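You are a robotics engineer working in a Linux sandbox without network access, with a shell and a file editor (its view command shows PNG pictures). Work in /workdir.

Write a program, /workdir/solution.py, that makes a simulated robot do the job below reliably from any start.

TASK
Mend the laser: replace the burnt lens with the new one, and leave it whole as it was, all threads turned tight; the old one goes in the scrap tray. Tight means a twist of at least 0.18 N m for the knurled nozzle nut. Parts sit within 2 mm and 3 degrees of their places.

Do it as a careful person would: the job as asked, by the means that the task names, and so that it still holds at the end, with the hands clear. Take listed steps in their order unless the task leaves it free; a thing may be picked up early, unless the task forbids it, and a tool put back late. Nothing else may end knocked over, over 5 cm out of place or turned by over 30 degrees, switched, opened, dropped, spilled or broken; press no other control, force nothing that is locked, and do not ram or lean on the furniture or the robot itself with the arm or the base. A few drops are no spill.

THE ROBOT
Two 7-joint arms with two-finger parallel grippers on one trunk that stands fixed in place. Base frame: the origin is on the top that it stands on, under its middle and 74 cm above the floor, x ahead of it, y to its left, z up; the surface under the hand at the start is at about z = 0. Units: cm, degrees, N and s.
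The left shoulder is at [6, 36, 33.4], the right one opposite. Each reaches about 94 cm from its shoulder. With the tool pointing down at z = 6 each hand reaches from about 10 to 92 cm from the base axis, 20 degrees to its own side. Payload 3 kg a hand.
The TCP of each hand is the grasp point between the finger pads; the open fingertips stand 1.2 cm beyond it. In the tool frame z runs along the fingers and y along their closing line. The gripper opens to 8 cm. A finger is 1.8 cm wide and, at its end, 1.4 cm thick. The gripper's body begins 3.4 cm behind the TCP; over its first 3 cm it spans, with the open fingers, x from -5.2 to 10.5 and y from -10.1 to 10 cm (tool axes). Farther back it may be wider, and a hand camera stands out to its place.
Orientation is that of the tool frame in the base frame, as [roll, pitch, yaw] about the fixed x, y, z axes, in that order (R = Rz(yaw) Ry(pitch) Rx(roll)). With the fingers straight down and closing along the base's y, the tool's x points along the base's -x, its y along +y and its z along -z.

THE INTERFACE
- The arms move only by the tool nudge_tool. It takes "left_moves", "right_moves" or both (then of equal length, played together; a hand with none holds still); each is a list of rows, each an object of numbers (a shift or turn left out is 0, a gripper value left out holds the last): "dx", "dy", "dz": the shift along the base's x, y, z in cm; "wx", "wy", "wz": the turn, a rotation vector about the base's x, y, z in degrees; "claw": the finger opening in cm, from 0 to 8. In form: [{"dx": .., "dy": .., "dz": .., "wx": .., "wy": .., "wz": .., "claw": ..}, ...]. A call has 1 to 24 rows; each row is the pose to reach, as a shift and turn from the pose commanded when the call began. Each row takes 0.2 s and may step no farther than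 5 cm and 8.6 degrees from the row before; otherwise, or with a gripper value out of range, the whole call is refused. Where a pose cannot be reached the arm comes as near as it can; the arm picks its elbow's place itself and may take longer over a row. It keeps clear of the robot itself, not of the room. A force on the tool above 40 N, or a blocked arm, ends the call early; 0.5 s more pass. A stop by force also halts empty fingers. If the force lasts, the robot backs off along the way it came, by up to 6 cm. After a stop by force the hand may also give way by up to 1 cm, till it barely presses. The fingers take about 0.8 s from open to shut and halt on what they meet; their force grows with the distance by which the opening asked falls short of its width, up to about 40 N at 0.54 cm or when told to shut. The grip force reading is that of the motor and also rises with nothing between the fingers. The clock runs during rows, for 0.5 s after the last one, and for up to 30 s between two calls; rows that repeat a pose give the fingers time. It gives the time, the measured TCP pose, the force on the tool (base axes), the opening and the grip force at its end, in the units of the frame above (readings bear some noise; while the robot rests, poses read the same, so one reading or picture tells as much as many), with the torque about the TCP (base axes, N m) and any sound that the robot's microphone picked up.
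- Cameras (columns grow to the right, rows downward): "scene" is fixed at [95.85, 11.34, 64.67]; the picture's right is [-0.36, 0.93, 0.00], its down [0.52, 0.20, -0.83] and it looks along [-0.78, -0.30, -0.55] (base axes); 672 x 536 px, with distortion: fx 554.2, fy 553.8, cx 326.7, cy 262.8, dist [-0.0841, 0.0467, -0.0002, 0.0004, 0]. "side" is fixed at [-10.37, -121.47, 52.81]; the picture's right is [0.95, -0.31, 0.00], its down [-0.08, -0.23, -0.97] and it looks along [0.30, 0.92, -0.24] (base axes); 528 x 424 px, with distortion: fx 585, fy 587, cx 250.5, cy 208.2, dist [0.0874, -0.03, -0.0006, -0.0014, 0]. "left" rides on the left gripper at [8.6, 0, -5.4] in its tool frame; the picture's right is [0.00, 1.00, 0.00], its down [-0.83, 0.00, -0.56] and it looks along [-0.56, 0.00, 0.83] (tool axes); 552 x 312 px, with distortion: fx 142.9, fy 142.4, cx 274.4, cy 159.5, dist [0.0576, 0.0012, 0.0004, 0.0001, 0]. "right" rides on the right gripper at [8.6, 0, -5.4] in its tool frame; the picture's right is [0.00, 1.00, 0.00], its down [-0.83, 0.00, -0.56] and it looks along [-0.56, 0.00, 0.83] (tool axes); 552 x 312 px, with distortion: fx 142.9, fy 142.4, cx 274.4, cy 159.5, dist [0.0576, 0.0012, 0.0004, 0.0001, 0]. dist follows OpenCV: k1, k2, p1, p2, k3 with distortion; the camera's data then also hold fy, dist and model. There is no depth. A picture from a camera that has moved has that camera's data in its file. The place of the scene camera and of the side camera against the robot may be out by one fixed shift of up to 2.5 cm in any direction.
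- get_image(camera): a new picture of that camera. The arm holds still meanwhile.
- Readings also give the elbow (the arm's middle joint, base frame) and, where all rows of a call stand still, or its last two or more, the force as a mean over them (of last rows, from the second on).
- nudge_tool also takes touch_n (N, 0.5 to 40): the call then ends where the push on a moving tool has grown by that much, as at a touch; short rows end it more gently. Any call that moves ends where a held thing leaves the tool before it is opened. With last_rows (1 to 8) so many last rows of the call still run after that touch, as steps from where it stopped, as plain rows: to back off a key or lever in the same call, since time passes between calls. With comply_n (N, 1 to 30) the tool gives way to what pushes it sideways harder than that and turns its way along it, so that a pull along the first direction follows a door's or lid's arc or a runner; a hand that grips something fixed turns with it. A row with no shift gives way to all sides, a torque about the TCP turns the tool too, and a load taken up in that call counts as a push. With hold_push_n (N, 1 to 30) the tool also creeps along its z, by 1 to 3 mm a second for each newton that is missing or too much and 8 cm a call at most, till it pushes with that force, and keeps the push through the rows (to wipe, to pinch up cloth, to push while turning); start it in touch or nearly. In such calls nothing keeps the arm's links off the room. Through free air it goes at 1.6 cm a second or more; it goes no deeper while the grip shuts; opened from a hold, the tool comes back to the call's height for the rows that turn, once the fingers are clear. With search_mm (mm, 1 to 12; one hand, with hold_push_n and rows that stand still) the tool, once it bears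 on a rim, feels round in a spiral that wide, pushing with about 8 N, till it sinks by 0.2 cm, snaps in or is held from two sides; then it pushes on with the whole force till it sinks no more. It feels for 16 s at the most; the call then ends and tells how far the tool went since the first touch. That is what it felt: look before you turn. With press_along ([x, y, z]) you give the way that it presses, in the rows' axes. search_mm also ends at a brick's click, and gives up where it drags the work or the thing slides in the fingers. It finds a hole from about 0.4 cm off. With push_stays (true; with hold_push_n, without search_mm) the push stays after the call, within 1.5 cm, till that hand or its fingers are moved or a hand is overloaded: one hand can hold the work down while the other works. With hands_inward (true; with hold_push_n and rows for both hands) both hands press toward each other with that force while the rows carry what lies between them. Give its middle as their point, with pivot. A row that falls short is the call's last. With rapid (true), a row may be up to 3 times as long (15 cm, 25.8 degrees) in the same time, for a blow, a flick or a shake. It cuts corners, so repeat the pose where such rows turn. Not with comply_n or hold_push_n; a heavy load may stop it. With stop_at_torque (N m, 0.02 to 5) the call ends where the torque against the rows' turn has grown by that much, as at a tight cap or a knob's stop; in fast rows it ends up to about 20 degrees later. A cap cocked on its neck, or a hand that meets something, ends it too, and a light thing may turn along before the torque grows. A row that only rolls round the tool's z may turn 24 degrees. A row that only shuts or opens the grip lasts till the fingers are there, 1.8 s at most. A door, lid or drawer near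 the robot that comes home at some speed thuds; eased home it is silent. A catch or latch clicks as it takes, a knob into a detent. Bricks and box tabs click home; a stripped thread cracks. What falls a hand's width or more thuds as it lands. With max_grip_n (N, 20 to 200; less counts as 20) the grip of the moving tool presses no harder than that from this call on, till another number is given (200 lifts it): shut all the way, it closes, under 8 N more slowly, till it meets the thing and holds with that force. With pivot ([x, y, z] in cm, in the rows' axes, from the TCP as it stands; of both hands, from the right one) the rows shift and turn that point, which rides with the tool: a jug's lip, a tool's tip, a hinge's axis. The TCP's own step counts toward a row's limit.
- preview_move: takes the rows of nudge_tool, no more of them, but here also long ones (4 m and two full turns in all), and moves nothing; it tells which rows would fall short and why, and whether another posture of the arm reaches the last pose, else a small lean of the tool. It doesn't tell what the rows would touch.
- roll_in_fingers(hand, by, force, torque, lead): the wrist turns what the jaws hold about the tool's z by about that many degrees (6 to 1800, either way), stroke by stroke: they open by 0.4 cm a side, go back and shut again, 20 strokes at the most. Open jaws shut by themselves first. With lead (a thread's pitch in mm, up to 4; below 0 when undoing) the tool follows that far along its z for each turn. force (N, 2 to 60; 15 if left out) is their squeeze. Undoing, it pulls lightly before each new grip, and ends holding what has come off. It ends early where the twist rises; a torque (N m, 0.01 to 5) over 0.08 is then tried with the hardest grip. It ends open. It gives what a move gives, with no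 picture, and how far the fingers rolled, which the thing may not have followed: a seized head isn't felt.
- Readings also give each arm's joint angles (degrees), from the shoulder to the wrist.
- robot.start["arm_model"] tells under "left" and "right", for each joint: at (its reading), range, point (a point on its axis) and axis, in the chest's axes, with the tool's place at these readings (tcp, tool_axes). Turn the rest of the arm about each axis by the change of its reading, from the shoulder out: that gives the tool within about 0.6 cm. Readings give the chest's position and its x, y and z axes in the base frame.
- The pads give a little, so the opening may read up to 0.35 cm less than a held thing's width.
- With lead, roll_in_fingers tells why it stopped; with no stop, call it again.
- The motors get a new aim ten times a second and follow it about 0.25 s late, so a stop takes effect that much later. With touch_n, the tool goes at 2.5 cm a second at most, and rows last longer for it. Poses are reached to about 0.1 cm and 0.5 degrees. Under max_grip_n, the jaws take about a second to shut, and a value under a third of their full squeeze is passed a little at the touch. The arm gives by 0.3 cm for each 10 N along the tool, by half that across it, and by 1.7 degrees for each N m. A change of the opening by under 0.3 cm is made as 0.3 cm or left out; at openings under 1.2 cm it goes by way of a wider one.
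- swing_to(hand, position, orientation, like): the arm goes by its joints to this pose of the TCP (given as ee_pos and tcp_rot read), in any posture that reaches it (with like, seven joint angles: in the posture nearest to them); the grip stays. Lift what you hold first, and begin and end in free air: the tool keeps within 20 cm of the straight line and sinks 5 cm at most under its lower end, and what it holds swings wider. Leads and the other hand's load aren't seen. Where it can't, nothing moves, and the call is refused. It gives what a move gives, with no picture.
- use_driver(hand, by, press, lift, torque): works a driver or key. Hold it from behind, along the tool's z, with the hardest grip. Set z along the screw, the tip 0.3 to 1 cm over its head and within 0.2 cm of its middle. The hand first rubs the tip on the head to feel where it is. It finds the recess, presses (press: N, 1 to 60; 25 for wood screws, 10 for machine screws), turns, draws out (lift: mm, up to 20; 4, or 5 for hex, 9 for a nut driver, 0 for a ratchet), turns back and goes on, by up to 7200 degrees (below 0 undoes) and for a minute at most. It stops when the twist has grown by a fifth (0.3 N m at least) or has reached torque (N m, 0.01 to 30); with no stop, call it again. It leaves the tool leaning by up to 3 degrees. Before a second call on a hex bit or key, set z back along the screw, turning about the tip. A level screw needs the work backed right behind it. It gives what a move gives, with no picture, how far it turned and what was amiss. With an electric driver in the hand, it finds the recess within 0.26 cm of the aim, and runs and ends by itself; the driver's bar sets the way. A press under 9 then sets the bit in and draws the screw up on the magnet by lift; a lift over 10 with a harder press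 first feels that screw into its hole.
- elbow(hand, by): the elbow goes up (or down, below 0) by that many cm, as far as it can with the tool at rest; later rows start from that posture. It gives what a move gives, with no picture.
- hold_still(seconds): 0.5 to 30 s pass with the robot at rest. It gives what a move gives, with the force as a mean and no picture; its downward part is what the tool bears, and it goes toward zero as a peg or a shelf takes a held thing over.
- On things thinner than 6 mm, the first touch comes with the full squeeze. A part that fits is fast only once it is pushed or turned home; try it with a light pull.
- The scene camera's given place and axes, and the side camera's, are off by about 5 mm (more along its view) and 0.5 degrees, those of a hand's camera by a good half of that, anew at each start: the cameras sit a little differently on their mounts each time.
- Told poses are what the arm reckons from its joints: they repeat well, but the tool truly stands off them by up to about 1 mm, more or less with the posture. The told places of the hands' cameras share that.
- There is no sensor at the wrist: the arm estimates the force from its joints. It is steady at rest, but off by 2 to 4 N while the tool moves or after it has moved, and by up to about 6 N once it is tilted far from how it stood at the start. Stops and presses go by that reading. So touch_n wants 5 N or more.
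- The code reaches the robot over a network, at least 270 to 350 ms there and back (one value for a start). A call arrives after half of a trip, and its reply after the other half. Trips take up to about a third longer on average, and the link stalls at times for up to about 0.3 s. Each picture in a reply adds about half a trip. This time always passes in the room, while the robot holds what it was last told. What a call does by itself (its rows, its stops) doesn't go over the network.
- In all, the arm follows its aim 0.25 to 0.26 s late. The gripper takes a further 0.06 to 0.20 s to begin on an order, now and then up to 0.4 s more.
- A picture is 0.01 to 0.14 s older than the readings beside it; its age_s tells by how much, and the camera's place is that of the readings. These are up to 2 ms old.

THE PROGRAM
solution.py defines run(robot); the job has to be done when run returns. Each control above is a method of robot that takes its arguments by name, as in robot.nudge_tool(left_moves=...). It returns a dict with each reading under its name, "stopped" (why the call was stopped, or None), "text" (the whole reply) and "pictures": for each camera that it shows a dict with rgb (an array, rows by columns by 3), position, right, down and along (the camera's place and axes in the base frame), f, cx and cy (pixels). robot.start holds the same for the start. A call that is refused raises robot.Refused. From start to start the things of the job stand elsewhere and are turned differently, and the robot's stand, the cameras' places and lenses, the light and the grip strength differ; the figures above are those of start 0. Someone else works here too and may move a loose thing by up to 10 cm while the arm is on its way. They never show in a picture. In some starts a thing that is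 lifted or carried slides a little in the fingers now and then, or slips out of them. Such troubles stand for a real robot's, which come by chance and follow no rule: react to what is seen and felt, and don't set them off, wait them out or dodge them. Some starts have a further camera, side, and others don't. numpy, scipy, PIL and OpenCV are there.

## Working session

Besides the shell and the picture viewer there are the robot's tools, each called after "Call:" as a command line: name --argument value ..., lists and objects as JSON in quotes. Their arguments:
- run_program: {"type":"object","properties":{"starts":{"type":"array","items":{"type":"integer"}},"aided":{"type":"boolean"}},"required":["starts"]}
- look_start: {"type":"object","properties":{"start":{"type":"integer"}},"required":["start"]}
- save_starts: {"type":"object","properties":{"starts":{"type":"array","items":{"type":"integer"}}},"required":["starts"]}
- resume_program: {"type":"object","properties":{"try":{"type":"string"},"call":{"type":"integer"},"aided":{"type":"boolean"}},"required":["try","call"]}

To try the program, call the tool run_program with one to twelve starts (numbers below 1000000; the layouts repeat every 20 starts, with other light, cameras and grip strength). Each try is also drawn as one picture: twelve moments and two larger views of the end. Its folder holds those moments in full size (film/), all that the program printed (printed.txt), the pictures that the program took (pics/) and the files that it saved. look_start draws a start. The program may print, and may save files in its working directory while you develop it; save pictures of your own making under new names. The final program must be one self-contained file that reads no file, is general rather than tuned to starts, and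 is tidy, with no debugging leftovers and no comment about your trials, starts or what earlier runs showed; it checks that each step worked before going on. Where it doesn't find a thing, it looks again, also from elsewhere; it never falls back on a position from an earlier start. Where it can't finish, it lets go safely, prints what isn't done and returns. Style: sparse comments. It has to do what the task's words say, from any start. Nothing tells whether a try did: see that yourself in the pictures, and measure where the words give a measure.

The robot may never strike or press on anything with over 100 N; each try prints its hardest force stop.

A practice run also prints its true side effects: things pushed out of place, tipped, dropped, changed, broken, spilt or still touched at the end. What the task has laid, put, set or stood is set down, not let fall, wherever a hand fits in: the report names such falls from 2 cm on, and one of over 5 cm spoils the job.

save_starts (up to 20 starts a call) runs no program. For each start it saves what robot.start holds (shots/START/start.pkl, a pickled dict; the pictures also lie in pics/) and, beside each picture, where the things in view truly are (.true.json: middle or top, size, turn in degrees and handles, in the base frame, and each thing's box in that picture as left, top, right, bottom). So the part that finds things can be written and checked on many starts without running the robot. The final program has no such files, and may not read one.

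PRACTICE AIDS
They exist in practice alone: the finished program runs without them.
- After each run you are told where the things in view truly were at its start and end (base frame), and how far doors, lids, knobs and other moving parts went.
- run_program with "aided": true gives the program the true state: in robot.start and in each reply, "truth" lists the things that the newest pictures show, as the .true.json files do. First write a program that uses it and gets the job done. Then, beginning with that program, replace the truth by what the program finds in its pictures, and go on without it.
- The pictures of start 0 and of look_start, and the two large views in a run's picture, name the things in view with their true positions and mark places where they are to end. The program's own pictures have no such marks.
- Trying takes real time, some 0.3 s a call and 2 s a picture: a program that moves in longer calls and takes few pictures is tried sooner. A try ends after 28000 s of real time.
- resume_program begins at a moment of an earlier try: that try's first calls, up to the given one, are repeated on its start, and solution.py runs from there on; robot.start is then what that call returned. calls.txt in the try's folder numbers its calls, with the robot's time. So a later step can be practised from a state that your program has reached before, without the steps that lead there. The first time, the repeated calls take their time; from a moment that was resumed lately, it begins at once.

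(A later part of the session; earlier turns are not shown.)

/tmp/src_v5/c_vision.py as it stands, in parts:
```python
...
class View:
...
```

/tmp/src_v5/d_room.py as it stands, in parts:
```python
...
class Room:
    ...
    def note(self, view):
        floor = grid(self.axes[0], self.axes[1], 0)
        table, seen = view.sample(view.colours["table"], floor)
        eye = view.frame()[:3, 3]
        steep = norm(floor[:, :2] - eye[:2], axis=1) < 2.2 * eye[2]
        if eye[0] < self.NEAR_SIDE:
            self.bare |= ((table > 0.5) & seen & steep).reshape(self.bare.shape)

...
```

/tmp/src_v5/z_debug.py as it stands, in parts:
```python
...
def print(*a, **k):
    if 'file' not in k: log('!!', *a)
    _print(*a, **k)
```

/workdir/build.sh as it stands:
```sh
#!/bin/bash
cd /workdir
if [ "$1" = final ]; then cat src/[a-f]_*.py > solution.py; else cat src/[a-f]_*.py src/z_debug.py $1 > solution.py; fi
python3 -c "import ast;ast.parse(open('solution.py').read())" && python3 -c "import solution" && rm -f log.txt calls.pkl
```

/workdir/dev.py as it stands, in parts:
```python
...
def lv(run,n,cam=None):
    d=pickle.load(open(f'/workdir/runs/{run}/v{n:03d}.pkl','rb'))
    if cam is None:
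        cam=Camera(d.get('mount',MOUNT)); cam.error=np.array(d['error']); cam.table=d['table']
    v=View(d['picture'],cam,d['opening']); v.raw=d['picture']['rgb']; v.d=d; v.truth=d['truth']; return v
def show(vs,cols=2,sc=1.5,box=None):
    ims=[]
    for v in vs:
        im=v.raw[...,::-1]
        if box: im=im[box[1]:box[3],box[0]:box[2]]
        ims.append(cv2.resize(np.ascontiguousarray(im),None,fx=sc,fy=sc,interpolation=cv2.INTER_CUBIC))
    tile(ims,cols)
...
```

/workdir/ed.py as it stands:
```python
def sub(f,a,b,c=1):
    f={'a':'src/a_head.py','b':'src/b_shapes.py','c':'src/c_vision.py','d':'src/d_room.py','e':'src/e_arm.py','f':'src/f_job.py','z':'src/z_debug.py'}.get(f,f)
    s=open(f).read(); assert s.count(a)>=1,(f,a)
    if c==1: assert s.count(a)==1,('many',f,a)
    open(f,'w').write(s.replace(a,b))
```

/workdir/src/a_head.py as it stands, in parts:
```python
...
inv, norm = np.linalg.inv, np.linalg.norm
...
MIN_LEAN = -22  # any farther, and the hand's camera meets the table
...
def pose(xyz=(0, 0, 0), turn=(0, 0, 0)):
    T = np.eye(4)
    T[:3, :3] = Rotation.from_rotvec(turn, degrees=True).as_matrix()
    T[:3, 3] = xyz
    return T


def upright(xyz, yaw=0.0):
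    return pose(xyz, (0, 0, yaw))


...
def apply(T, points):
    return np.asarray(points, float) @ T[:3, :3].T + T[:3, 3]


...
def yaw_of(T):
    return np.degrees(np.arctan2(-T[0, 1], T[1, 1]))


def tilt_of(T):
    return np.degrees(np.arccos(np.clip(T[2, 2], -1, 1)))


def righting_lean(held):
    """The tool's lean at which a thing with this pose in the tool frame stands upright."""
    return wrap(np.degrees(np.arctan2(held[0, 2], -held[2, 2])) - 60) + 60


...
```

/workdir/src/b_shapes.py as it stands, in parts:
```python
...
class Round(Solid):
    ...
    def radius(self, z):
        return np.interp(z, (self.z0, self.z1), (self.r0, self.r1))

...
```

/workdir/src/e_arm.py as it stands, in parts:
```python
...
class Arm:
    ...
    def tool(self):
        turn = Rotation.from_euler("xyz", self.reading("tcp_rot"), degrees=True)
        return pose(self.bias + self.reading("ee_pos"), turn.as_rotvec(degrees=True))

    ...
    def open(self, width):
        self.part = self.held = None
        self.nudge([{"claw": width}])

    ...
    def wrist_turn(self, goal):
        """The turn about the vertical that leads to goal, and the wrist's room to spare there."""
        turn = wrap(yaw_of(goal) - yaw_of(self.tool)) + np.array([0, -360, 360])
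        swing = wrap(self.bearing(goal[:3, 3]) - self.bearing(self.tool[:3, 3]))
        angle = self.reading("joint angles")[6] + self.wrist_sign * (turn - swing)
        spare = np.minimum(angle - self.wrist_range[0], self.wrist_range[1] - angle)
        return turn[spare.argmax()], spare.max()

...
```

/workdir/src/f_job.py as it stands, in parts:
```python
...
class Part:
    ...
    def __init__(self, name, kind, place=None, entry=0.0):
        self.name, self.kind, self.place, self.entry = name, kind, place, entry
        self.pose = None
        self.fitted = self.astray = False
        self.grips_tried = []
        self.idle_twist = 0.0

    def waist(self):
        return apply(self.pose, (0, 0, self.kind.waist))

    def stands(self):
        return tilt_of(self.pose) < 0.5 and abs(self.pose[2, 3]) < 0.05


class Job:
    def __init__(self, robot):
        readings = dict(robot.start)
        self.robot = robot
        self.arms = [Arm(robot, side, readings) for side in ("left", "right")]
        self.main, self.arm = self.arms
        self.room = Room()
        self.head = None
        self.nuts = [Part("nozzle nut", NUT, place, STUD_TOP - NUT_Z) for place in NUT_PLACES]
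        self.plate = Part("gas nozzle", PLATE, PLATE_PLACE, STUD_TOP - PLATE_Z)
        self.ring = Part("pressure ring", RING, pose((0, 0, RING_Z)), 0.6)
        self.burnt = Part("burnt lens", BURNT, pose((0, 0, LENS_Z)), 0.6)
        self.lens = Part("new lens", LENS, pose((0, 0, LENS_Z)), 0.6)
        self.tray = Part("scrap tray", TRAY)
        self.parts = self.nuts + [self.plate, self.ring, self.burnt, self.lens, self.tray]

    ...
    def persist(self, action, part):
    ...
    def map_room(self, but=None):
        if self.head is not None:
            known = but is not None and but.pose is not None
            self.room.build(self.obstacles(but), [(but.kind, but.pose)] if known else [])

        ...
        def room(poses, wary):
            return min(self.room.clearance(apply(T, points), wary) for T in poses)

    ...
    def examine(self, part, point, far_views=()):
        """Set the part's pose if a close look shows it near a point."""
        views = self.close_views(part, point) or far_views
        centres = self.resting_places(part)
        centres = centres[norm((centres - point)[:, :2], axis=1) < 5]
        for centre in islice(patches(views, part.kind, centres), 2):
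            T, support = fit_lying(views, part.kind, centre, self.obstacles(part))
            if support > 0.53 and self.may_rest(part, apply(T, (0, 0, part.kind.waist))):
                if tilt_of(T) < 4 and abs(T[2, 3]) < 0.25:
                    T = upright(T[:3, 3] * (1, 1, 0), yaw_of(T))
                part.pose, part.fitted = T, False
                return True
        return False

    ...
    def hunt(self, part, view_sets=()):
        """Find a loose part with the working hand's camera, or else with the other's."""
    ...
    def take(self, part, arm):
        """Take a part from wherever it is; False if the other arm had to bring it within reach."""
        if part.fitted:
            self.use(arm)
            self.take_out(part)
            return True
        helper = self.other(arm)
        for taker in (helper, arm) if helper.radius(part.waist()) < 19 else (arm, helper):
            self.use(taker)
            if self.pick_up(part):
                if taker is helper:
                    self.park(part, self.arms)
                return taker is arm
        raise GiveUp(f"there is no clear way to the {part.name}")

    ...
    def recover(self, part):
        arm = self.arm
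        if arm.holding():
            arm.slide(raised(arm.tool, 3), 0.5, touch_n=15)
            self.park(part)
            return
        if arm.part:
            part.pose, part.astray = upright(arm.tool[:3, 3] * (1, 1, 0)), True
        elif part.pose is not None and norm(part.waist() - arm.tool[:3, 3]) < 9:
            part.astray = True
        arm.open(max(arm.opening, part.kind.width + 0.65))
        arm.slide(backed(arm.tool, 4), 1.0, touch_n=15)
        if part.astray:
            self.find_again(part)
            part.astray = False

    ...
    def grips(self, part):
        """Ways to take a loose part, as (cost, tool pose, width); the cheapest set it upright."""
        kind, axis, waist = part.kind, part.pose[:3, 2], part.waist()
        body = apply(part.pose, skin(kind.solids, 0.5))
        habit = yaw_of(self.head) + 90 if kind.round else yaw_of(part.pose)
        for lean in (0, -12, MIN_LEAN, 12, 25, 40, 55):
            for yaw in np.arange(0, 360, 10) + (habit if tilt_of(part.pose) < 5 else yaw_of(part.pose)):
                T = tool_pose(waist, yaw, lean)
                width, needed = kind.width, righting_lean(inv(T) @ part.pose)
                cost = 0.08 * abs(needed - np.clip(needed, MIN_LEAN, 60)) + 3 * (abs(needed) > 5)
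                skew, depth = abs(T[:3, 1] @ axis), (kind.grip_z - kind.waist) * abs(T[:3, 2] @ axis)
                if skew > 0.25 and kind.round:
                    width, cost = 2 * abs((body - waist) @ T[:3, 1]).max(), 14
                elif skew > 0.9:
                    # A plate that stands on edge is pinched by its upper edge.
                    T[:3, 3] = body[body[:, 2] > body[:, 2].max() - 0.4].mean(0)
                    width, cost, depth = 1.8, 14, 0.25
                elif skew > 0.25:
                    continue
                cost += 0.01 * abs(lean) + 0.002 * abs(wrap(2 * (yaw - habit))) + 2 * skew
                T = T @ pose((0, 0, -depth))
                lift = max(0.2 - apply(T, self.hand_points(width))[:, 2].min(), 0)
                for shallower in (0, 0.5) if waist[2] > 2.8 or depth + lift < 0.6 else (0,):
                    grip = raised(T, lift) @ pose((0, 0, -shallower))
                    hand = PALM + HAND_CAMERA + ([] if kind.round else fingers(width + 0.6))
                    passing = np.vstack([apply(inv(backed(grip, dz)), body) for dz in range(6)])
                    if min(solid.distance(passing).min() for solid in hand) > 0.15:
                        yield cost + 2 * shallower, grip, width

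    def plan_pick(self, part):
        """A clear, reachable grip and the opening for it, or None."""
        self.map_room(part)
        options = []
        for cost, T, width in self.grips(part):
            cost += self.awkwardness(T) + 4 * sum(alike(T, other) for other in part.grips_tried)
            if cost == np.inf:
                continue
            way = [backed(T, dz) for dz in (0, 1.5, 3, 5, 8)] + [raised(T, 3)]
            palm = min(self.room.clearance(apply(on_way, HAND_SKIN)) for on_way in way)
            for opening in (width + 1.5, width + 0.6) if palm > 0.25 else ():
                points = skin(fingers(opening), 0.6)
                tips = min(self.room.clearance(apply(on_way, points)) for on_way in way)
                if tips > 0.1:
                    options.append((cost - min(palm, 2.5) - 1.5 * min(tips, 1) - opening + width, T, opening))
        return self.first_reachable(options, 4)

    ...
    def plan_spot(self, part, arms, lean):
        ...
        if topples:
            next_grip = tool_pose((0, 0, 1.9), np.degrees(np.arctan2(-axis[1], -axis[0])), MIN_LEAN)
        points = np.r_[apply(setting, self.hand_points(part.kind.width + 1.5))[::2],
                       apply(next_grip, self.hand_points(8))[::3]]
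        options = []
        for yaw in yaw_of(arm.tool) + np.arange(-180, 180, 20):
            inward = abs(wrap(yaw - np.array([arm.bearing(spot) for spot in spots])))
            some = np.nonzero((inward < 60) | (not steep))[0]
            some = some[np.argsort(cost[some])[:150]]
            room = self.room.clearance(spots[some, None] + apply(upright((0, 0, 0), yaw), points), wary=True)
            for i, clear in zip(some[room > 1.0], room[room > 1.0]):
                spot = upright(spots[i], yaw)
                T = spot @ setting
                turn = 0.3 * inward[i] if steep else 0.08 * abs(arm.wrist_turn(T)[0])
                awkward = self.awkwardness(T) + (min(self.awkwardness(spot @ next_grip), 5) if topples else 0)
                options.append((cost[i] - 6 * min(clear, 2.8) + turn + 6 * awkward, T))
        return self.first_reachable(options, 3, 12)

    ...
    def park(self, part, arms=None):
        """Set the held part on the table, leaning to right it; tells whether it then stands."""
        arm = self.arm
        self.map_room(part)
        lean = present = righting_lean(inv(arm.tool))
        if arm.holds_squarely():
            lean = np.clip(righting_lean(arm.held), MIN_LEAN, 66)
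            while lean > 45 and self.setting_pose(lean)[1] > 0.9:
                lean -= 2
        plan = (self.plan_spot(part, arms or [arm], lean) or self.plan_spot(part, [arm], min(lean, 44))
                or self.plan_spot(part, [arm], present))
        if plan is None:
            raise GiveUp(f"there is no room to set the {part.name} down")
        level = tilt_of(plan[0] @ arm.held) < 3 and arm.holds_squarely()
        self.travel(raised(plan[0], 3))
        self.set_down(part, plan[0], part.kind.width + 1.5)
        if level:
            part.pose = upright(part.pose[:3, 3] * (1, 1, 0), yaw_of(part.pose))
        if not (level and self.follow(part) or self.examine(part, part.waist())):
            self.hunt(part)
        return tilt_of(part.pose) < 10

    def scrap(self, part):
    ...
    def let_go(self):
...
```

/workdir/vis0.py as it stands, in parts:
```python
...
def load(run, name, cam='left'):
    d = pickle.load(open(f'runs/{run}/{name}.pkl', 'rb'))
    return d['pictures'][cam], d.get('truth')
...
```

View /workdir/v/m.png

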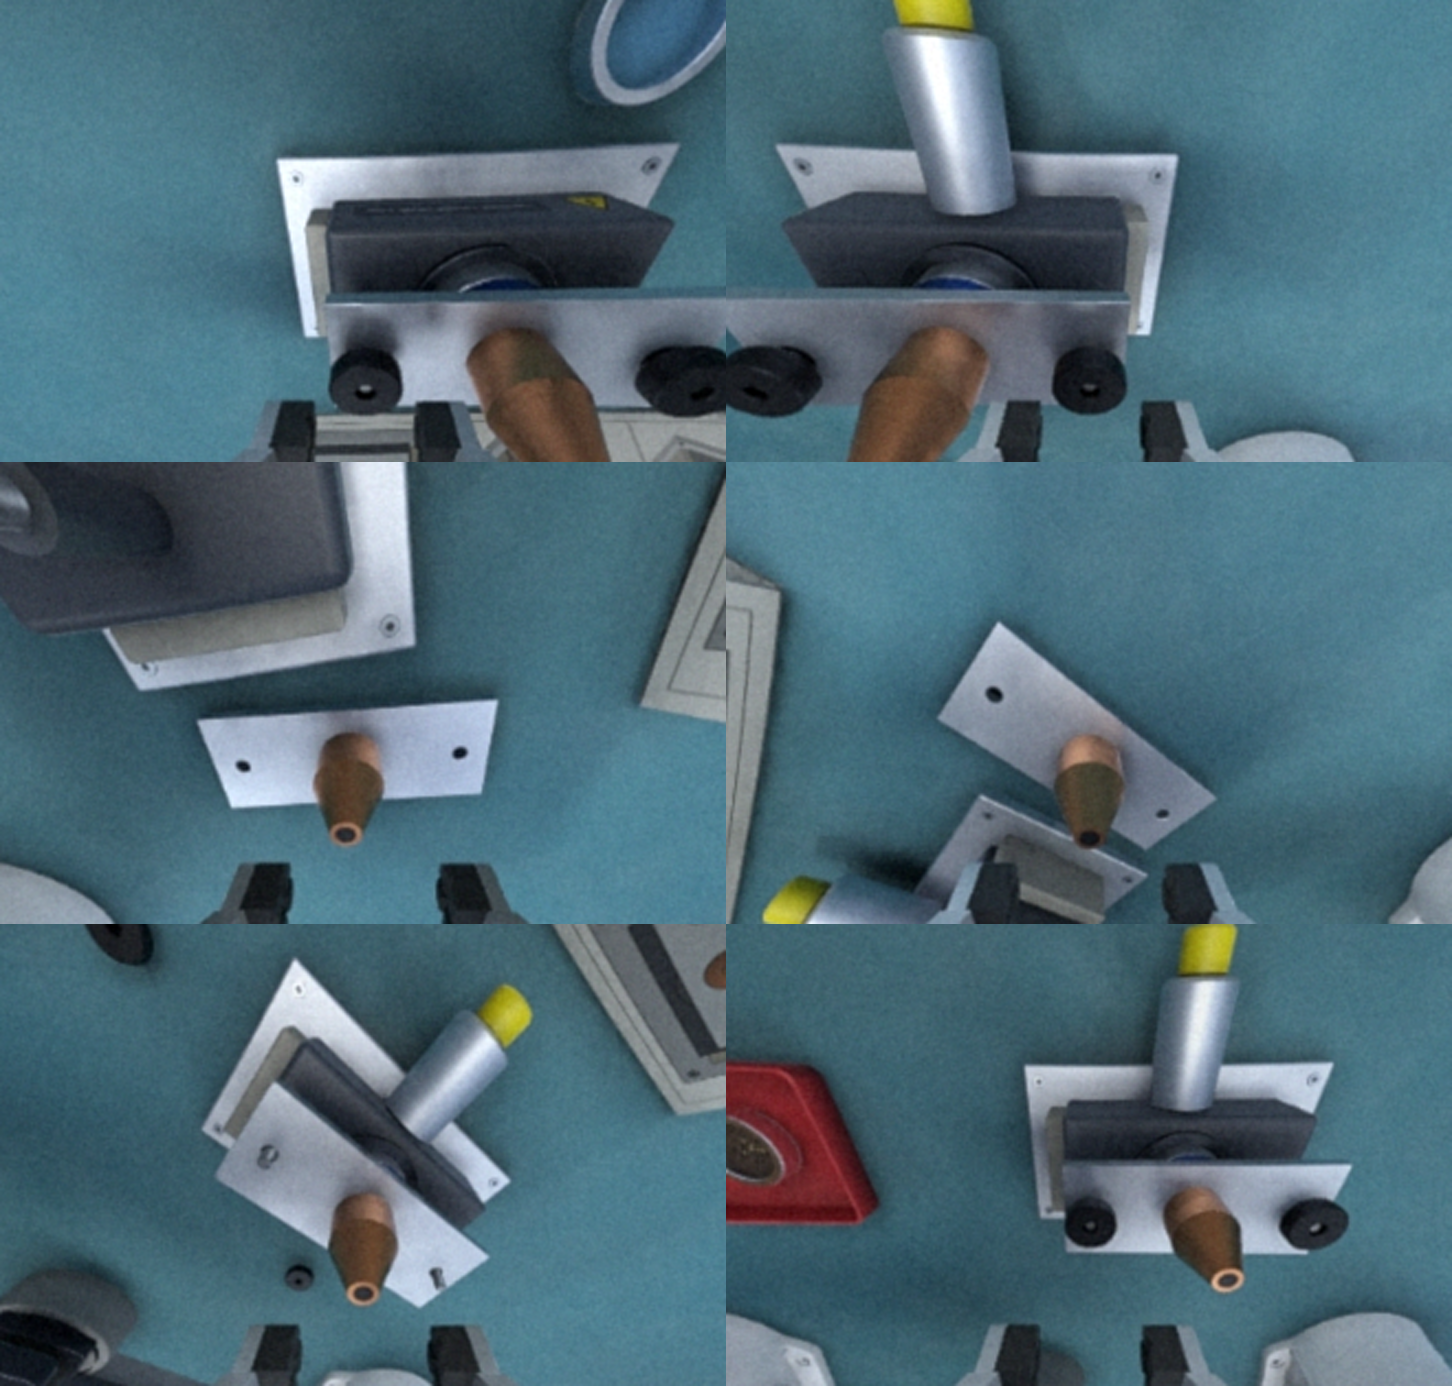

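```bash
cd /workdir; cat > /tmp/e.py <<'EOF'
exec(open('ed.py').read())
sub('f', '''        self.grips_tried = []
''', '''        self.grips_tried, self.setbacks = [], 0
''')
sub('f', '''        for taker in (helper, arm) if helper.radius(part.waist()) < 19 else (arm, helper):
''', '''        takers = (helper, arm) if helper.radius(part.waist()) < 19 else (arm, helper)
        # Where one arm has failed to right a toppled part, the other gets a turn.
        for taker in takers[::-1] if part.setbacks % 2 else takers:
''')
sub('f', '''        arm = self.arm
        self.map_room(part)
        lean = present = righting_lean(inv(arm.tool))
''', '''        arm, former_tilt = self.arm, tilt_of(part.pose)
        self.map_room(part)
        lean = present = righting_lean(inv(arm.tool))
''')
sub('f', '''        return tilt_of(part.pose) < 10
''', '''        tilt = tilt_of(part.pose)
        part.setbacks = 0 if tilt < 10 else part.setbacks + (tilt > former_tilt - 20)
        return tilt < 10
''')
sub('f', '''            some = some[np.argsort(cost[some])[:150]]
''', '''            some = some if steep else some[np.argsort(cost[some])[:150]]
''')
sub('f', '''                cost = 0.08 * abs(needed - np.clip(needed, MIN_LEAN, 60)) + 3 * (abs(needed) > 5)
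''', '''                left_over = abs(needed - np.clip(needed, MIN_LEAN, 60))
                cost = 3 * (abs(needed) > 5) + 0.08 * left_over + 4 * (left_over > 103)
''')
sub('f', '''            if cost == np.inf:
                continue
            way =''', '''            if cost == np.inf:
                continue
            if part is self.plate and part.stands():
                cost += 3 * (self.arm.wrist_turn(self.head @ part.place @ inv(part.pose) @ T)[1] < 30)
            way =''')
sub('f', '''                part.pose, part.fitted = T, False
''', '''                if not part.kind.round and T[:3, 1] @ part.pose[:3, 1] < 0:
                    T = T @ upright((0, 0, 0), 180)
                part.pose, part.fitted = T, False
''')
sub('f', '''            part.pose, part.astray = upright(arm.tool[:3, 3] * (1, 1, 0)), True
''', '''            part.pose, part.astray = upright(arm.tool[:3, 3] * (1, 1, 0), yaw_of(arm.tool @ arm.held)), True
''')
EOF
python3 /tmp/e.py; awk 'length>110{print FILENAME": "FNR}' src/[a-f]*.py
cat > x11.py <<'EOF'


def run(robot):
    import glob
    RUN, N = '/workdir/runs/032_start207', int(open('/workdir/v/n.txt').read())
    base = pickle.load(open('/workdir/shots/7/start.pkl', 'rb'))
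    start = dict(robot.start); start['arm_model'] = base['arm_model']
    start['pictures'] = {s: robot.get_image(camera=s)['pictures'][s] for s in ('left', 'right')}
    class Proxy:
        def __getattr__(self, k): return start if k == 'start' else getattr(robot, k)
    job = Job(Proxy())
    for n in range(1, N + 1):
        d = pickle.load(open(f'{RUN}/v{n:03d}.pkl', 'rb')); arm = job.arms[d['side'] == 'right']
        arm.camera.mount, arm.camera.error, arm.camera.table = d['mount'], np.array(d['error']), d['table']
        job.room.note(View(d['picture'], arm.camera, d['opening']))
    for arm in job.arms:
        arm.bias = np.array(start['pictures'][arm.side]['position']) - apply(arm.tool, arm.camera.mount[:3, 3])
    Arm.learn_bias = lambda self, eye: None
    job.head = d['head']; job.main = job.arm = job.arms[0]
    for p, (T, f) in zip(job.parts, d['parts']): p.pose, p.fitted = T, f
    job.hunt(job.ring)
    try: job.persist(job.refit, job.ring); print('ring fitted')
    except GiveUp as e: print('GiveUp', e)
    job.let_go()
EOF
grep "\] look " runs/032_start207/log.txt | awk '{print $1,$3}' | sed -n 24,36p | tr '\n' ';'
```

```text
[481|218] 24;[491|225] 25;[513|238] 26;[516|240] 27;[525|244] 28;[528|246] 29;[533|250] 30;[580|273] 31;[582|275] 32;[586|278] 33;[635|309] 34;[637|311] 35;[642|315] 36;
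```

```bash
cd /workdir; echo 30 > v/n.txt; ./build.sh x11.py; sed -n '248,252p' runs/032_start207/calls.txt
```

```text
248 531.8 s swing_to
249 533.1 s swing_to
250 533.4 s get_image
251 536.8 s preview_move
252 538.0 s nudge_tool
```

Call:
resume_program --try "runs/032_start207" --call 250 --aided true

```text
start 207: the program ran to its end; ended at 1149 s after 329 calls; force stops 0; side effects: none; picture: runs/033_start207/film.png
truly, at the start (base frame, cm): lens middle [21.5, -19.0, 1.0], turned -141.0 degrees; gas nozzle middle [31.0, -1.0, 12.0], turned -90.0 degrees; knurled nozzle nut middle [31.0, 4.5, 10.6], turned -90.0 degrees; knurled nozzle nut middle [31.0, -6.5, 10.6], turned -90.0 degrees; burnt lens middle [31.0, -1.0, 6.9], turned -90.0 degrees; scrap tray top [31.0, 29.0, 0.4], turned -90.0 degrees; leaflet middle [56.2, -1.1, 13.3], turned -81.0 degrees; scrap tray middle [31.0, 29.0, 1.4], turned -90.0 degrees; torch middle [68.0, 43.0, 2.2], turned -70.0 degrees
truly, at the end (base frame, cm): lens middle [31.0, -1.0, 7.0], turned -142.0 degrees; pressure ring middle [31.1, -1.0, 8.2], turned -165.0 degrees; gas nozzle middle [17.9, 1.8, 3.0], turned -70.0 degrees; knurled nozzle nut middle [37.9, 13.9, 0.8], turned 10.0 degrees; knurled nozzle nut middle [32.0, -22.1, 0.8], turned -13.0 degrees; burnt lens middle [31.0, 28.9, 1.4], turned -134.0 degrees; scrap tray top [31.0, 29.0, 0.4], turned -90.0 degrees
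ring fitted
```

```bash
cd /workdir; grep -- "== \|-> examine\|-> plan\|lower<\|close<\|out of reach\|!!" runs/033_start207/log.txt | sed -e 's/ F \[.*\] Tz.* q1/ q1/' | cut -c1-150
```

```text
[0|0] == hunt pressure ring
[567|18] -> examine pressure ring True [18.23 -9.1   1.7 ] [([18.1, -9.2, 0.9], 35.0, 180)]
[567|18] == take pressure ring
[567|19] -> plan_pick pressure ring True cpu 0.5
[581|25]    l close<grip<pick_up [18.25 -9.39  1.66] yaw 80.1 tilt 22.0 q1,3,7 53 23 -180 el [18 15 55]  
[584|33] -> plan_spot pressure ring True cpu 0.6
[608|41]    l lower<set_down<park [18.25 22.92  2.99] yaw -79.6 tilt 65.7 q1,3,7 54 7 3 el [18 18 57] stopped in row 13 (left hand): the force on the 
[627|53] -> examine pressure ring False [18.26 22.87  2.71] [([18.0, 23.5, 2.5], -170.0, 90)]
[627|53] == hunt pressure ring
[660|69] -> examine pressure ring False [18.26 22.87  2.71] [([18.0, 23.5, 2.5], -170.0, 90)]
[681|79] -> examine pressure ring False [18.26 22.87  2.71] [([18.0, 23.5, 2.5], -170.0, 90)]
[703|90] -> examine pressure ring False [18.26 22.87  2.71] [([18.0, 23.5, 2.5], -170.0, 90)]
[746|111] -> examine pressure ring False [18.26 22.87  2.71] [([18.0, 23.5, 2.5], -170.0, 90)]
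[769|122] -> examine pressure ring True [18.57 24.46  0.87] [([18.0, 23.5, 2.5], -170.0, 90)]
[769|122] == take pressure ring
[769|125] -> plan_pick pressure ring True cpu 0.5
[787|131]    l close<grip<pick_up [18.4  23.67  2.49] yaw -75.1 tilt 39.8 q1,3,7 58 -4 -2 el [14 24 62]  
[790|133] -> plan_spot pressure ring True cpu 0.5
[806|140]    l lower<set_down<park [42.52 35.95  2.51] yaw -15.3 tilt 40.3 q1,3,7 -4 7 -2 el [28 37 57] stopped in row 14 (left hand): the force on th
[820|150] -> examine pressure ring False [41.91 36.51  0.9 ] [([42.5, 35.8, 2.5], -110.0, 90)]
[820|150] == hunt pressure ring
[854|166] -> examine pressure ring False [41.91 36.51  0.9 ] [([42.5, 35.8, 2.5], -110.0, 90)]
[872|174] -> examine pressure ring False [41.91 36.51  0.9 ] [([42.5, 35.8, 2.5], -110.0, 90)]
[911|194] -> examine pressure ring False [41.91 36.51  0.9 ] [([42.5, 35.8, 2.5], -110.0, 90)]
[934|204] -> examine pressure ring True [43.4  35.67  2.6 ] [([42.5, 35.8, 2.5], -110.0, 90)]
[934|204] == take pressure ring
[944|237] -> plan_pick pressure ring True cpu 13.8
[1000|252]    r close<grip<pick_up [42.21 36.05  2.66] yaw -139.5 tilt 24.8 q1,3,7 62 2 -134 el [21 -8 40]  
[1002|254] -> plan_spot pressure ring True cpu 0.5
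[1010|257]    r lower<set_down<park [41.95 36.05  2.67] yaw -139.5 tilt 24.7 q1,3,7 61 3 -134 el [21 -8 40] stopped in row 14 (right hand): the force 
[1032|270] -> examine pressure ring True [42.35 35.99  2.6 ] [([41.6, 36.6, 2.5], -138.0, 90)]
[1032|270] == take pressure ring
[1057|280] -> plan_pick pressure ring True cpu 1.2
[1071|286]    l close<grip<pick_up [41.58 36.85  2.54] yaw -48.2 tilt 0.4 q1,3,7 -13 5 -31 el [23 39 61]  
[1074|288] -> plan_spot pressure ring True cpu 0.4
[1084|291]    l lower<set_down<park [43.9  35.98  2.76] yaw -8.2 tilt 63.9 q1,3,7 -4 6 0 el [34 37 50] stopped in row 13 (left hand): the force on the
[1105|304] -> examine pressure ring True [42.07 36.93 -0.  ] [([42.0, 36.9, 0.9], 169.0, 0)]
[1105|304] == take pressure ring
[1105|305] -> plan_pick pressure ring True cpu 0.6
[1119|311]    l close<grip<pick_up [42.05 36.84  1.97] yaw -110.0 tilt 0.3 q1,3,7 -3 1 -109 el [24 37 61]  
[1138|320]    l lower<install<refit [31.17 -1.    9.28] yaw -89.9 tilt 0.1 q1,3,7 40 14 -28 el [16 25 63] stopped in row 9 (left hand): the force on t
[1140|323] !! ring fitted
```

```bash
cd /workdir; grep -- "lying\|-> examine\|\] look " runs/033_start207/log.txt | sed -e 's/ lag .*//' | cut -c1-130 | awk '/ look /{printf "%s ",$3; next}{print}'; python3 - <<'EOF'
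exec(open('dev.py').read())
vs=[lv('033_start207',n) for n in (6,7,8,11,12,13)]
show(vs,2,2.2,(110,20,440,230))
EOF
```

```text
1 2 3 4 5 [567|18]    lying [18.17 -9.17  1.15] -> [18.23 -9.1   0.85] tilt 180 support 0.89
[567|18] -> examine pressure ring True [18.23 -9.1   1.7 ] [([18.1, -9.2, 0.9], 35.0, 180)]
6 7 8 [627|53]    lying [17.33 24.83  1.15] -> [17.47 24.05  2.6 ] tilt 90 support 0.40
[627|53]    lying [13.75 26.25  1.15] -> [13.78 26.3   2.05] tilt 45 support 0.37
[627|53] -> examine pressure ring False [18.26 22.87  2.71] [([18.0, 23.5, 2.5], -170.0, 90)]
9 10 11 12 13 [660|69]    lying [17.5  24.5   1.15] -> [18.02 24.09  2.6 ] tilt 90 support 0.51
[660|69]    lying [13.83 27.67  1.15] -> [14.29 27.06  2.05] tilt 45 support 0.35
[660|69] -> examine pressure ring False [18.26 22.87  2.71] [([18.0, 23.5, 2.5], -170.0, 90)]
14 15 16 [681|79]    lying [17.33 24.83  1.15] -> [17.06 25.03  2.05] tilt 45 support 0.32
[681|79]    lying [19.38 21.38  1.15] -> [19.46 21.26  2.05] tilt 45 support 0.15
[681|79] -> examine pressure ring False [18.26 22.87  2.71] [([18.0, 23.5, 2.5], -170.0, 90)]
17 18 19 [703|90]    lying [17.67 24.92  1.15] -> [18.27 25.    2.05] tilt 45 support 0.48
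[703|90]    lying [15.88 29.38  1.15] -> [15.78 29.67  0.85] tilt 0 support 0.23
[703|90] -> examine pressure ring False [18.26 22.87  2.71] [([18.0, 23.5, 2.5], -170.0, 90)]
20 21 22 23 24 25 26 [746|111]    lying [17.4  24.7   1.15] -> [17.4  24.79  2.05] tilt 45 support 0.31
[746|111]    lying [13.29 26.21  1.15] -> [13.63 25.65  2.6 ] tilt 90 support 0.49
[746|111] -> examine pressure ring False [18.26 22.87  2.71] [([18.0, 23.5, 2.5], -170.0, 90)]
27 28 29 [769|122]    lying [18.17 25.    1.15] -> [18.32 24.21  1.64] tilt 25 support 0.56
[769|122] -> examine pressure ring True [18.57 24.46  0.87] [([18.0, 23.5, 2.5], -170.0, 90)]
30 31 32 [820|150]    lying [43.5  35.    1.15] -> [43.18 35.43  2.6 ] tilt 90 support 0.28
[820|150]    lying [41.75 39.25  1.15] -> [41.79 38.82  2.6 ] tilt 90 support 0.13
[820|150] -> examine pressure ring False [41.91 36.51  0.9 ] [([42.5, 35.8, 2.5], -110.0, 90)]
33 34 35 36 37 [854|166]    lying [43.38 35.25  1.15] -> [43.   35.44  2.6 ] tilt 90 support 0.23
[854|166]    lying [42.5  39.5   1.15] -> [42.97 39.12  2.6 ] tilt 90 support 0.18
[854|166] -> examine pressure ring False [41.91 36.51  0.9 ] [([42.5, 35.8, 2.5], -110.0, 90)]
38 39 40 [872|174]    lying [41.25 36.5   1.15] -> [41.36 36.56  2.05] tilt 45 support 0.26
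[872|174]    lying [42.88 32.62  1.15] -> [42.9  32.98  2.05] tilt 45 support 0.17
[872|174] -> examine pressure ring False [41.91 36.51  0.9 ] [([42.5, 35.8, 2.5], -110.0, 90)]
41 42 43 44 45 [911|194]    lying [41.29 36.14  1.15] -> [42.3  36.06  2.6 ] tilt 90 support 0.37
[911|194]    lying [43.   32.7   1.15] -> [42.75 33.06  2.6 ] tilt 90 support 0.19
[911|194] -> examine pressure ring False [41.91 36.51  0.9 ] [([42.5, 35.8, 2.5], -110.0, 90)]
46 47 48 [934|204]    lying [42.   36.33  1.15] -> [42.6  35.95  2.6 ] tilt 90 support 0.63
[934|204] -> examine pressure ring True [43.4  35.67  2.6 ] [([42.5, 35.8, 2.5], -110.0, 90)]
49 50 51 [1032|270]    lying [41.8  37.6   1.15] -> [41.78 36.63  2.6 ] tilt 90 support 0.64
[1032|270] -> examine pressure ring True [42.35 35.99  2.6 ] [([41.6, 36.6, 2.5], -138.0, 90)]
52 53 54 [1105|304]    lying [42.08 36.92  1.15] -> [42.07 36.93  0.85] tilt 0 support 0.90
[1105|304] -> examine pressure ring True [42.07 36.93 -0.  ] [([42.0, 36.9, 0.9], 169.0, 0)]
55 56 57 
```

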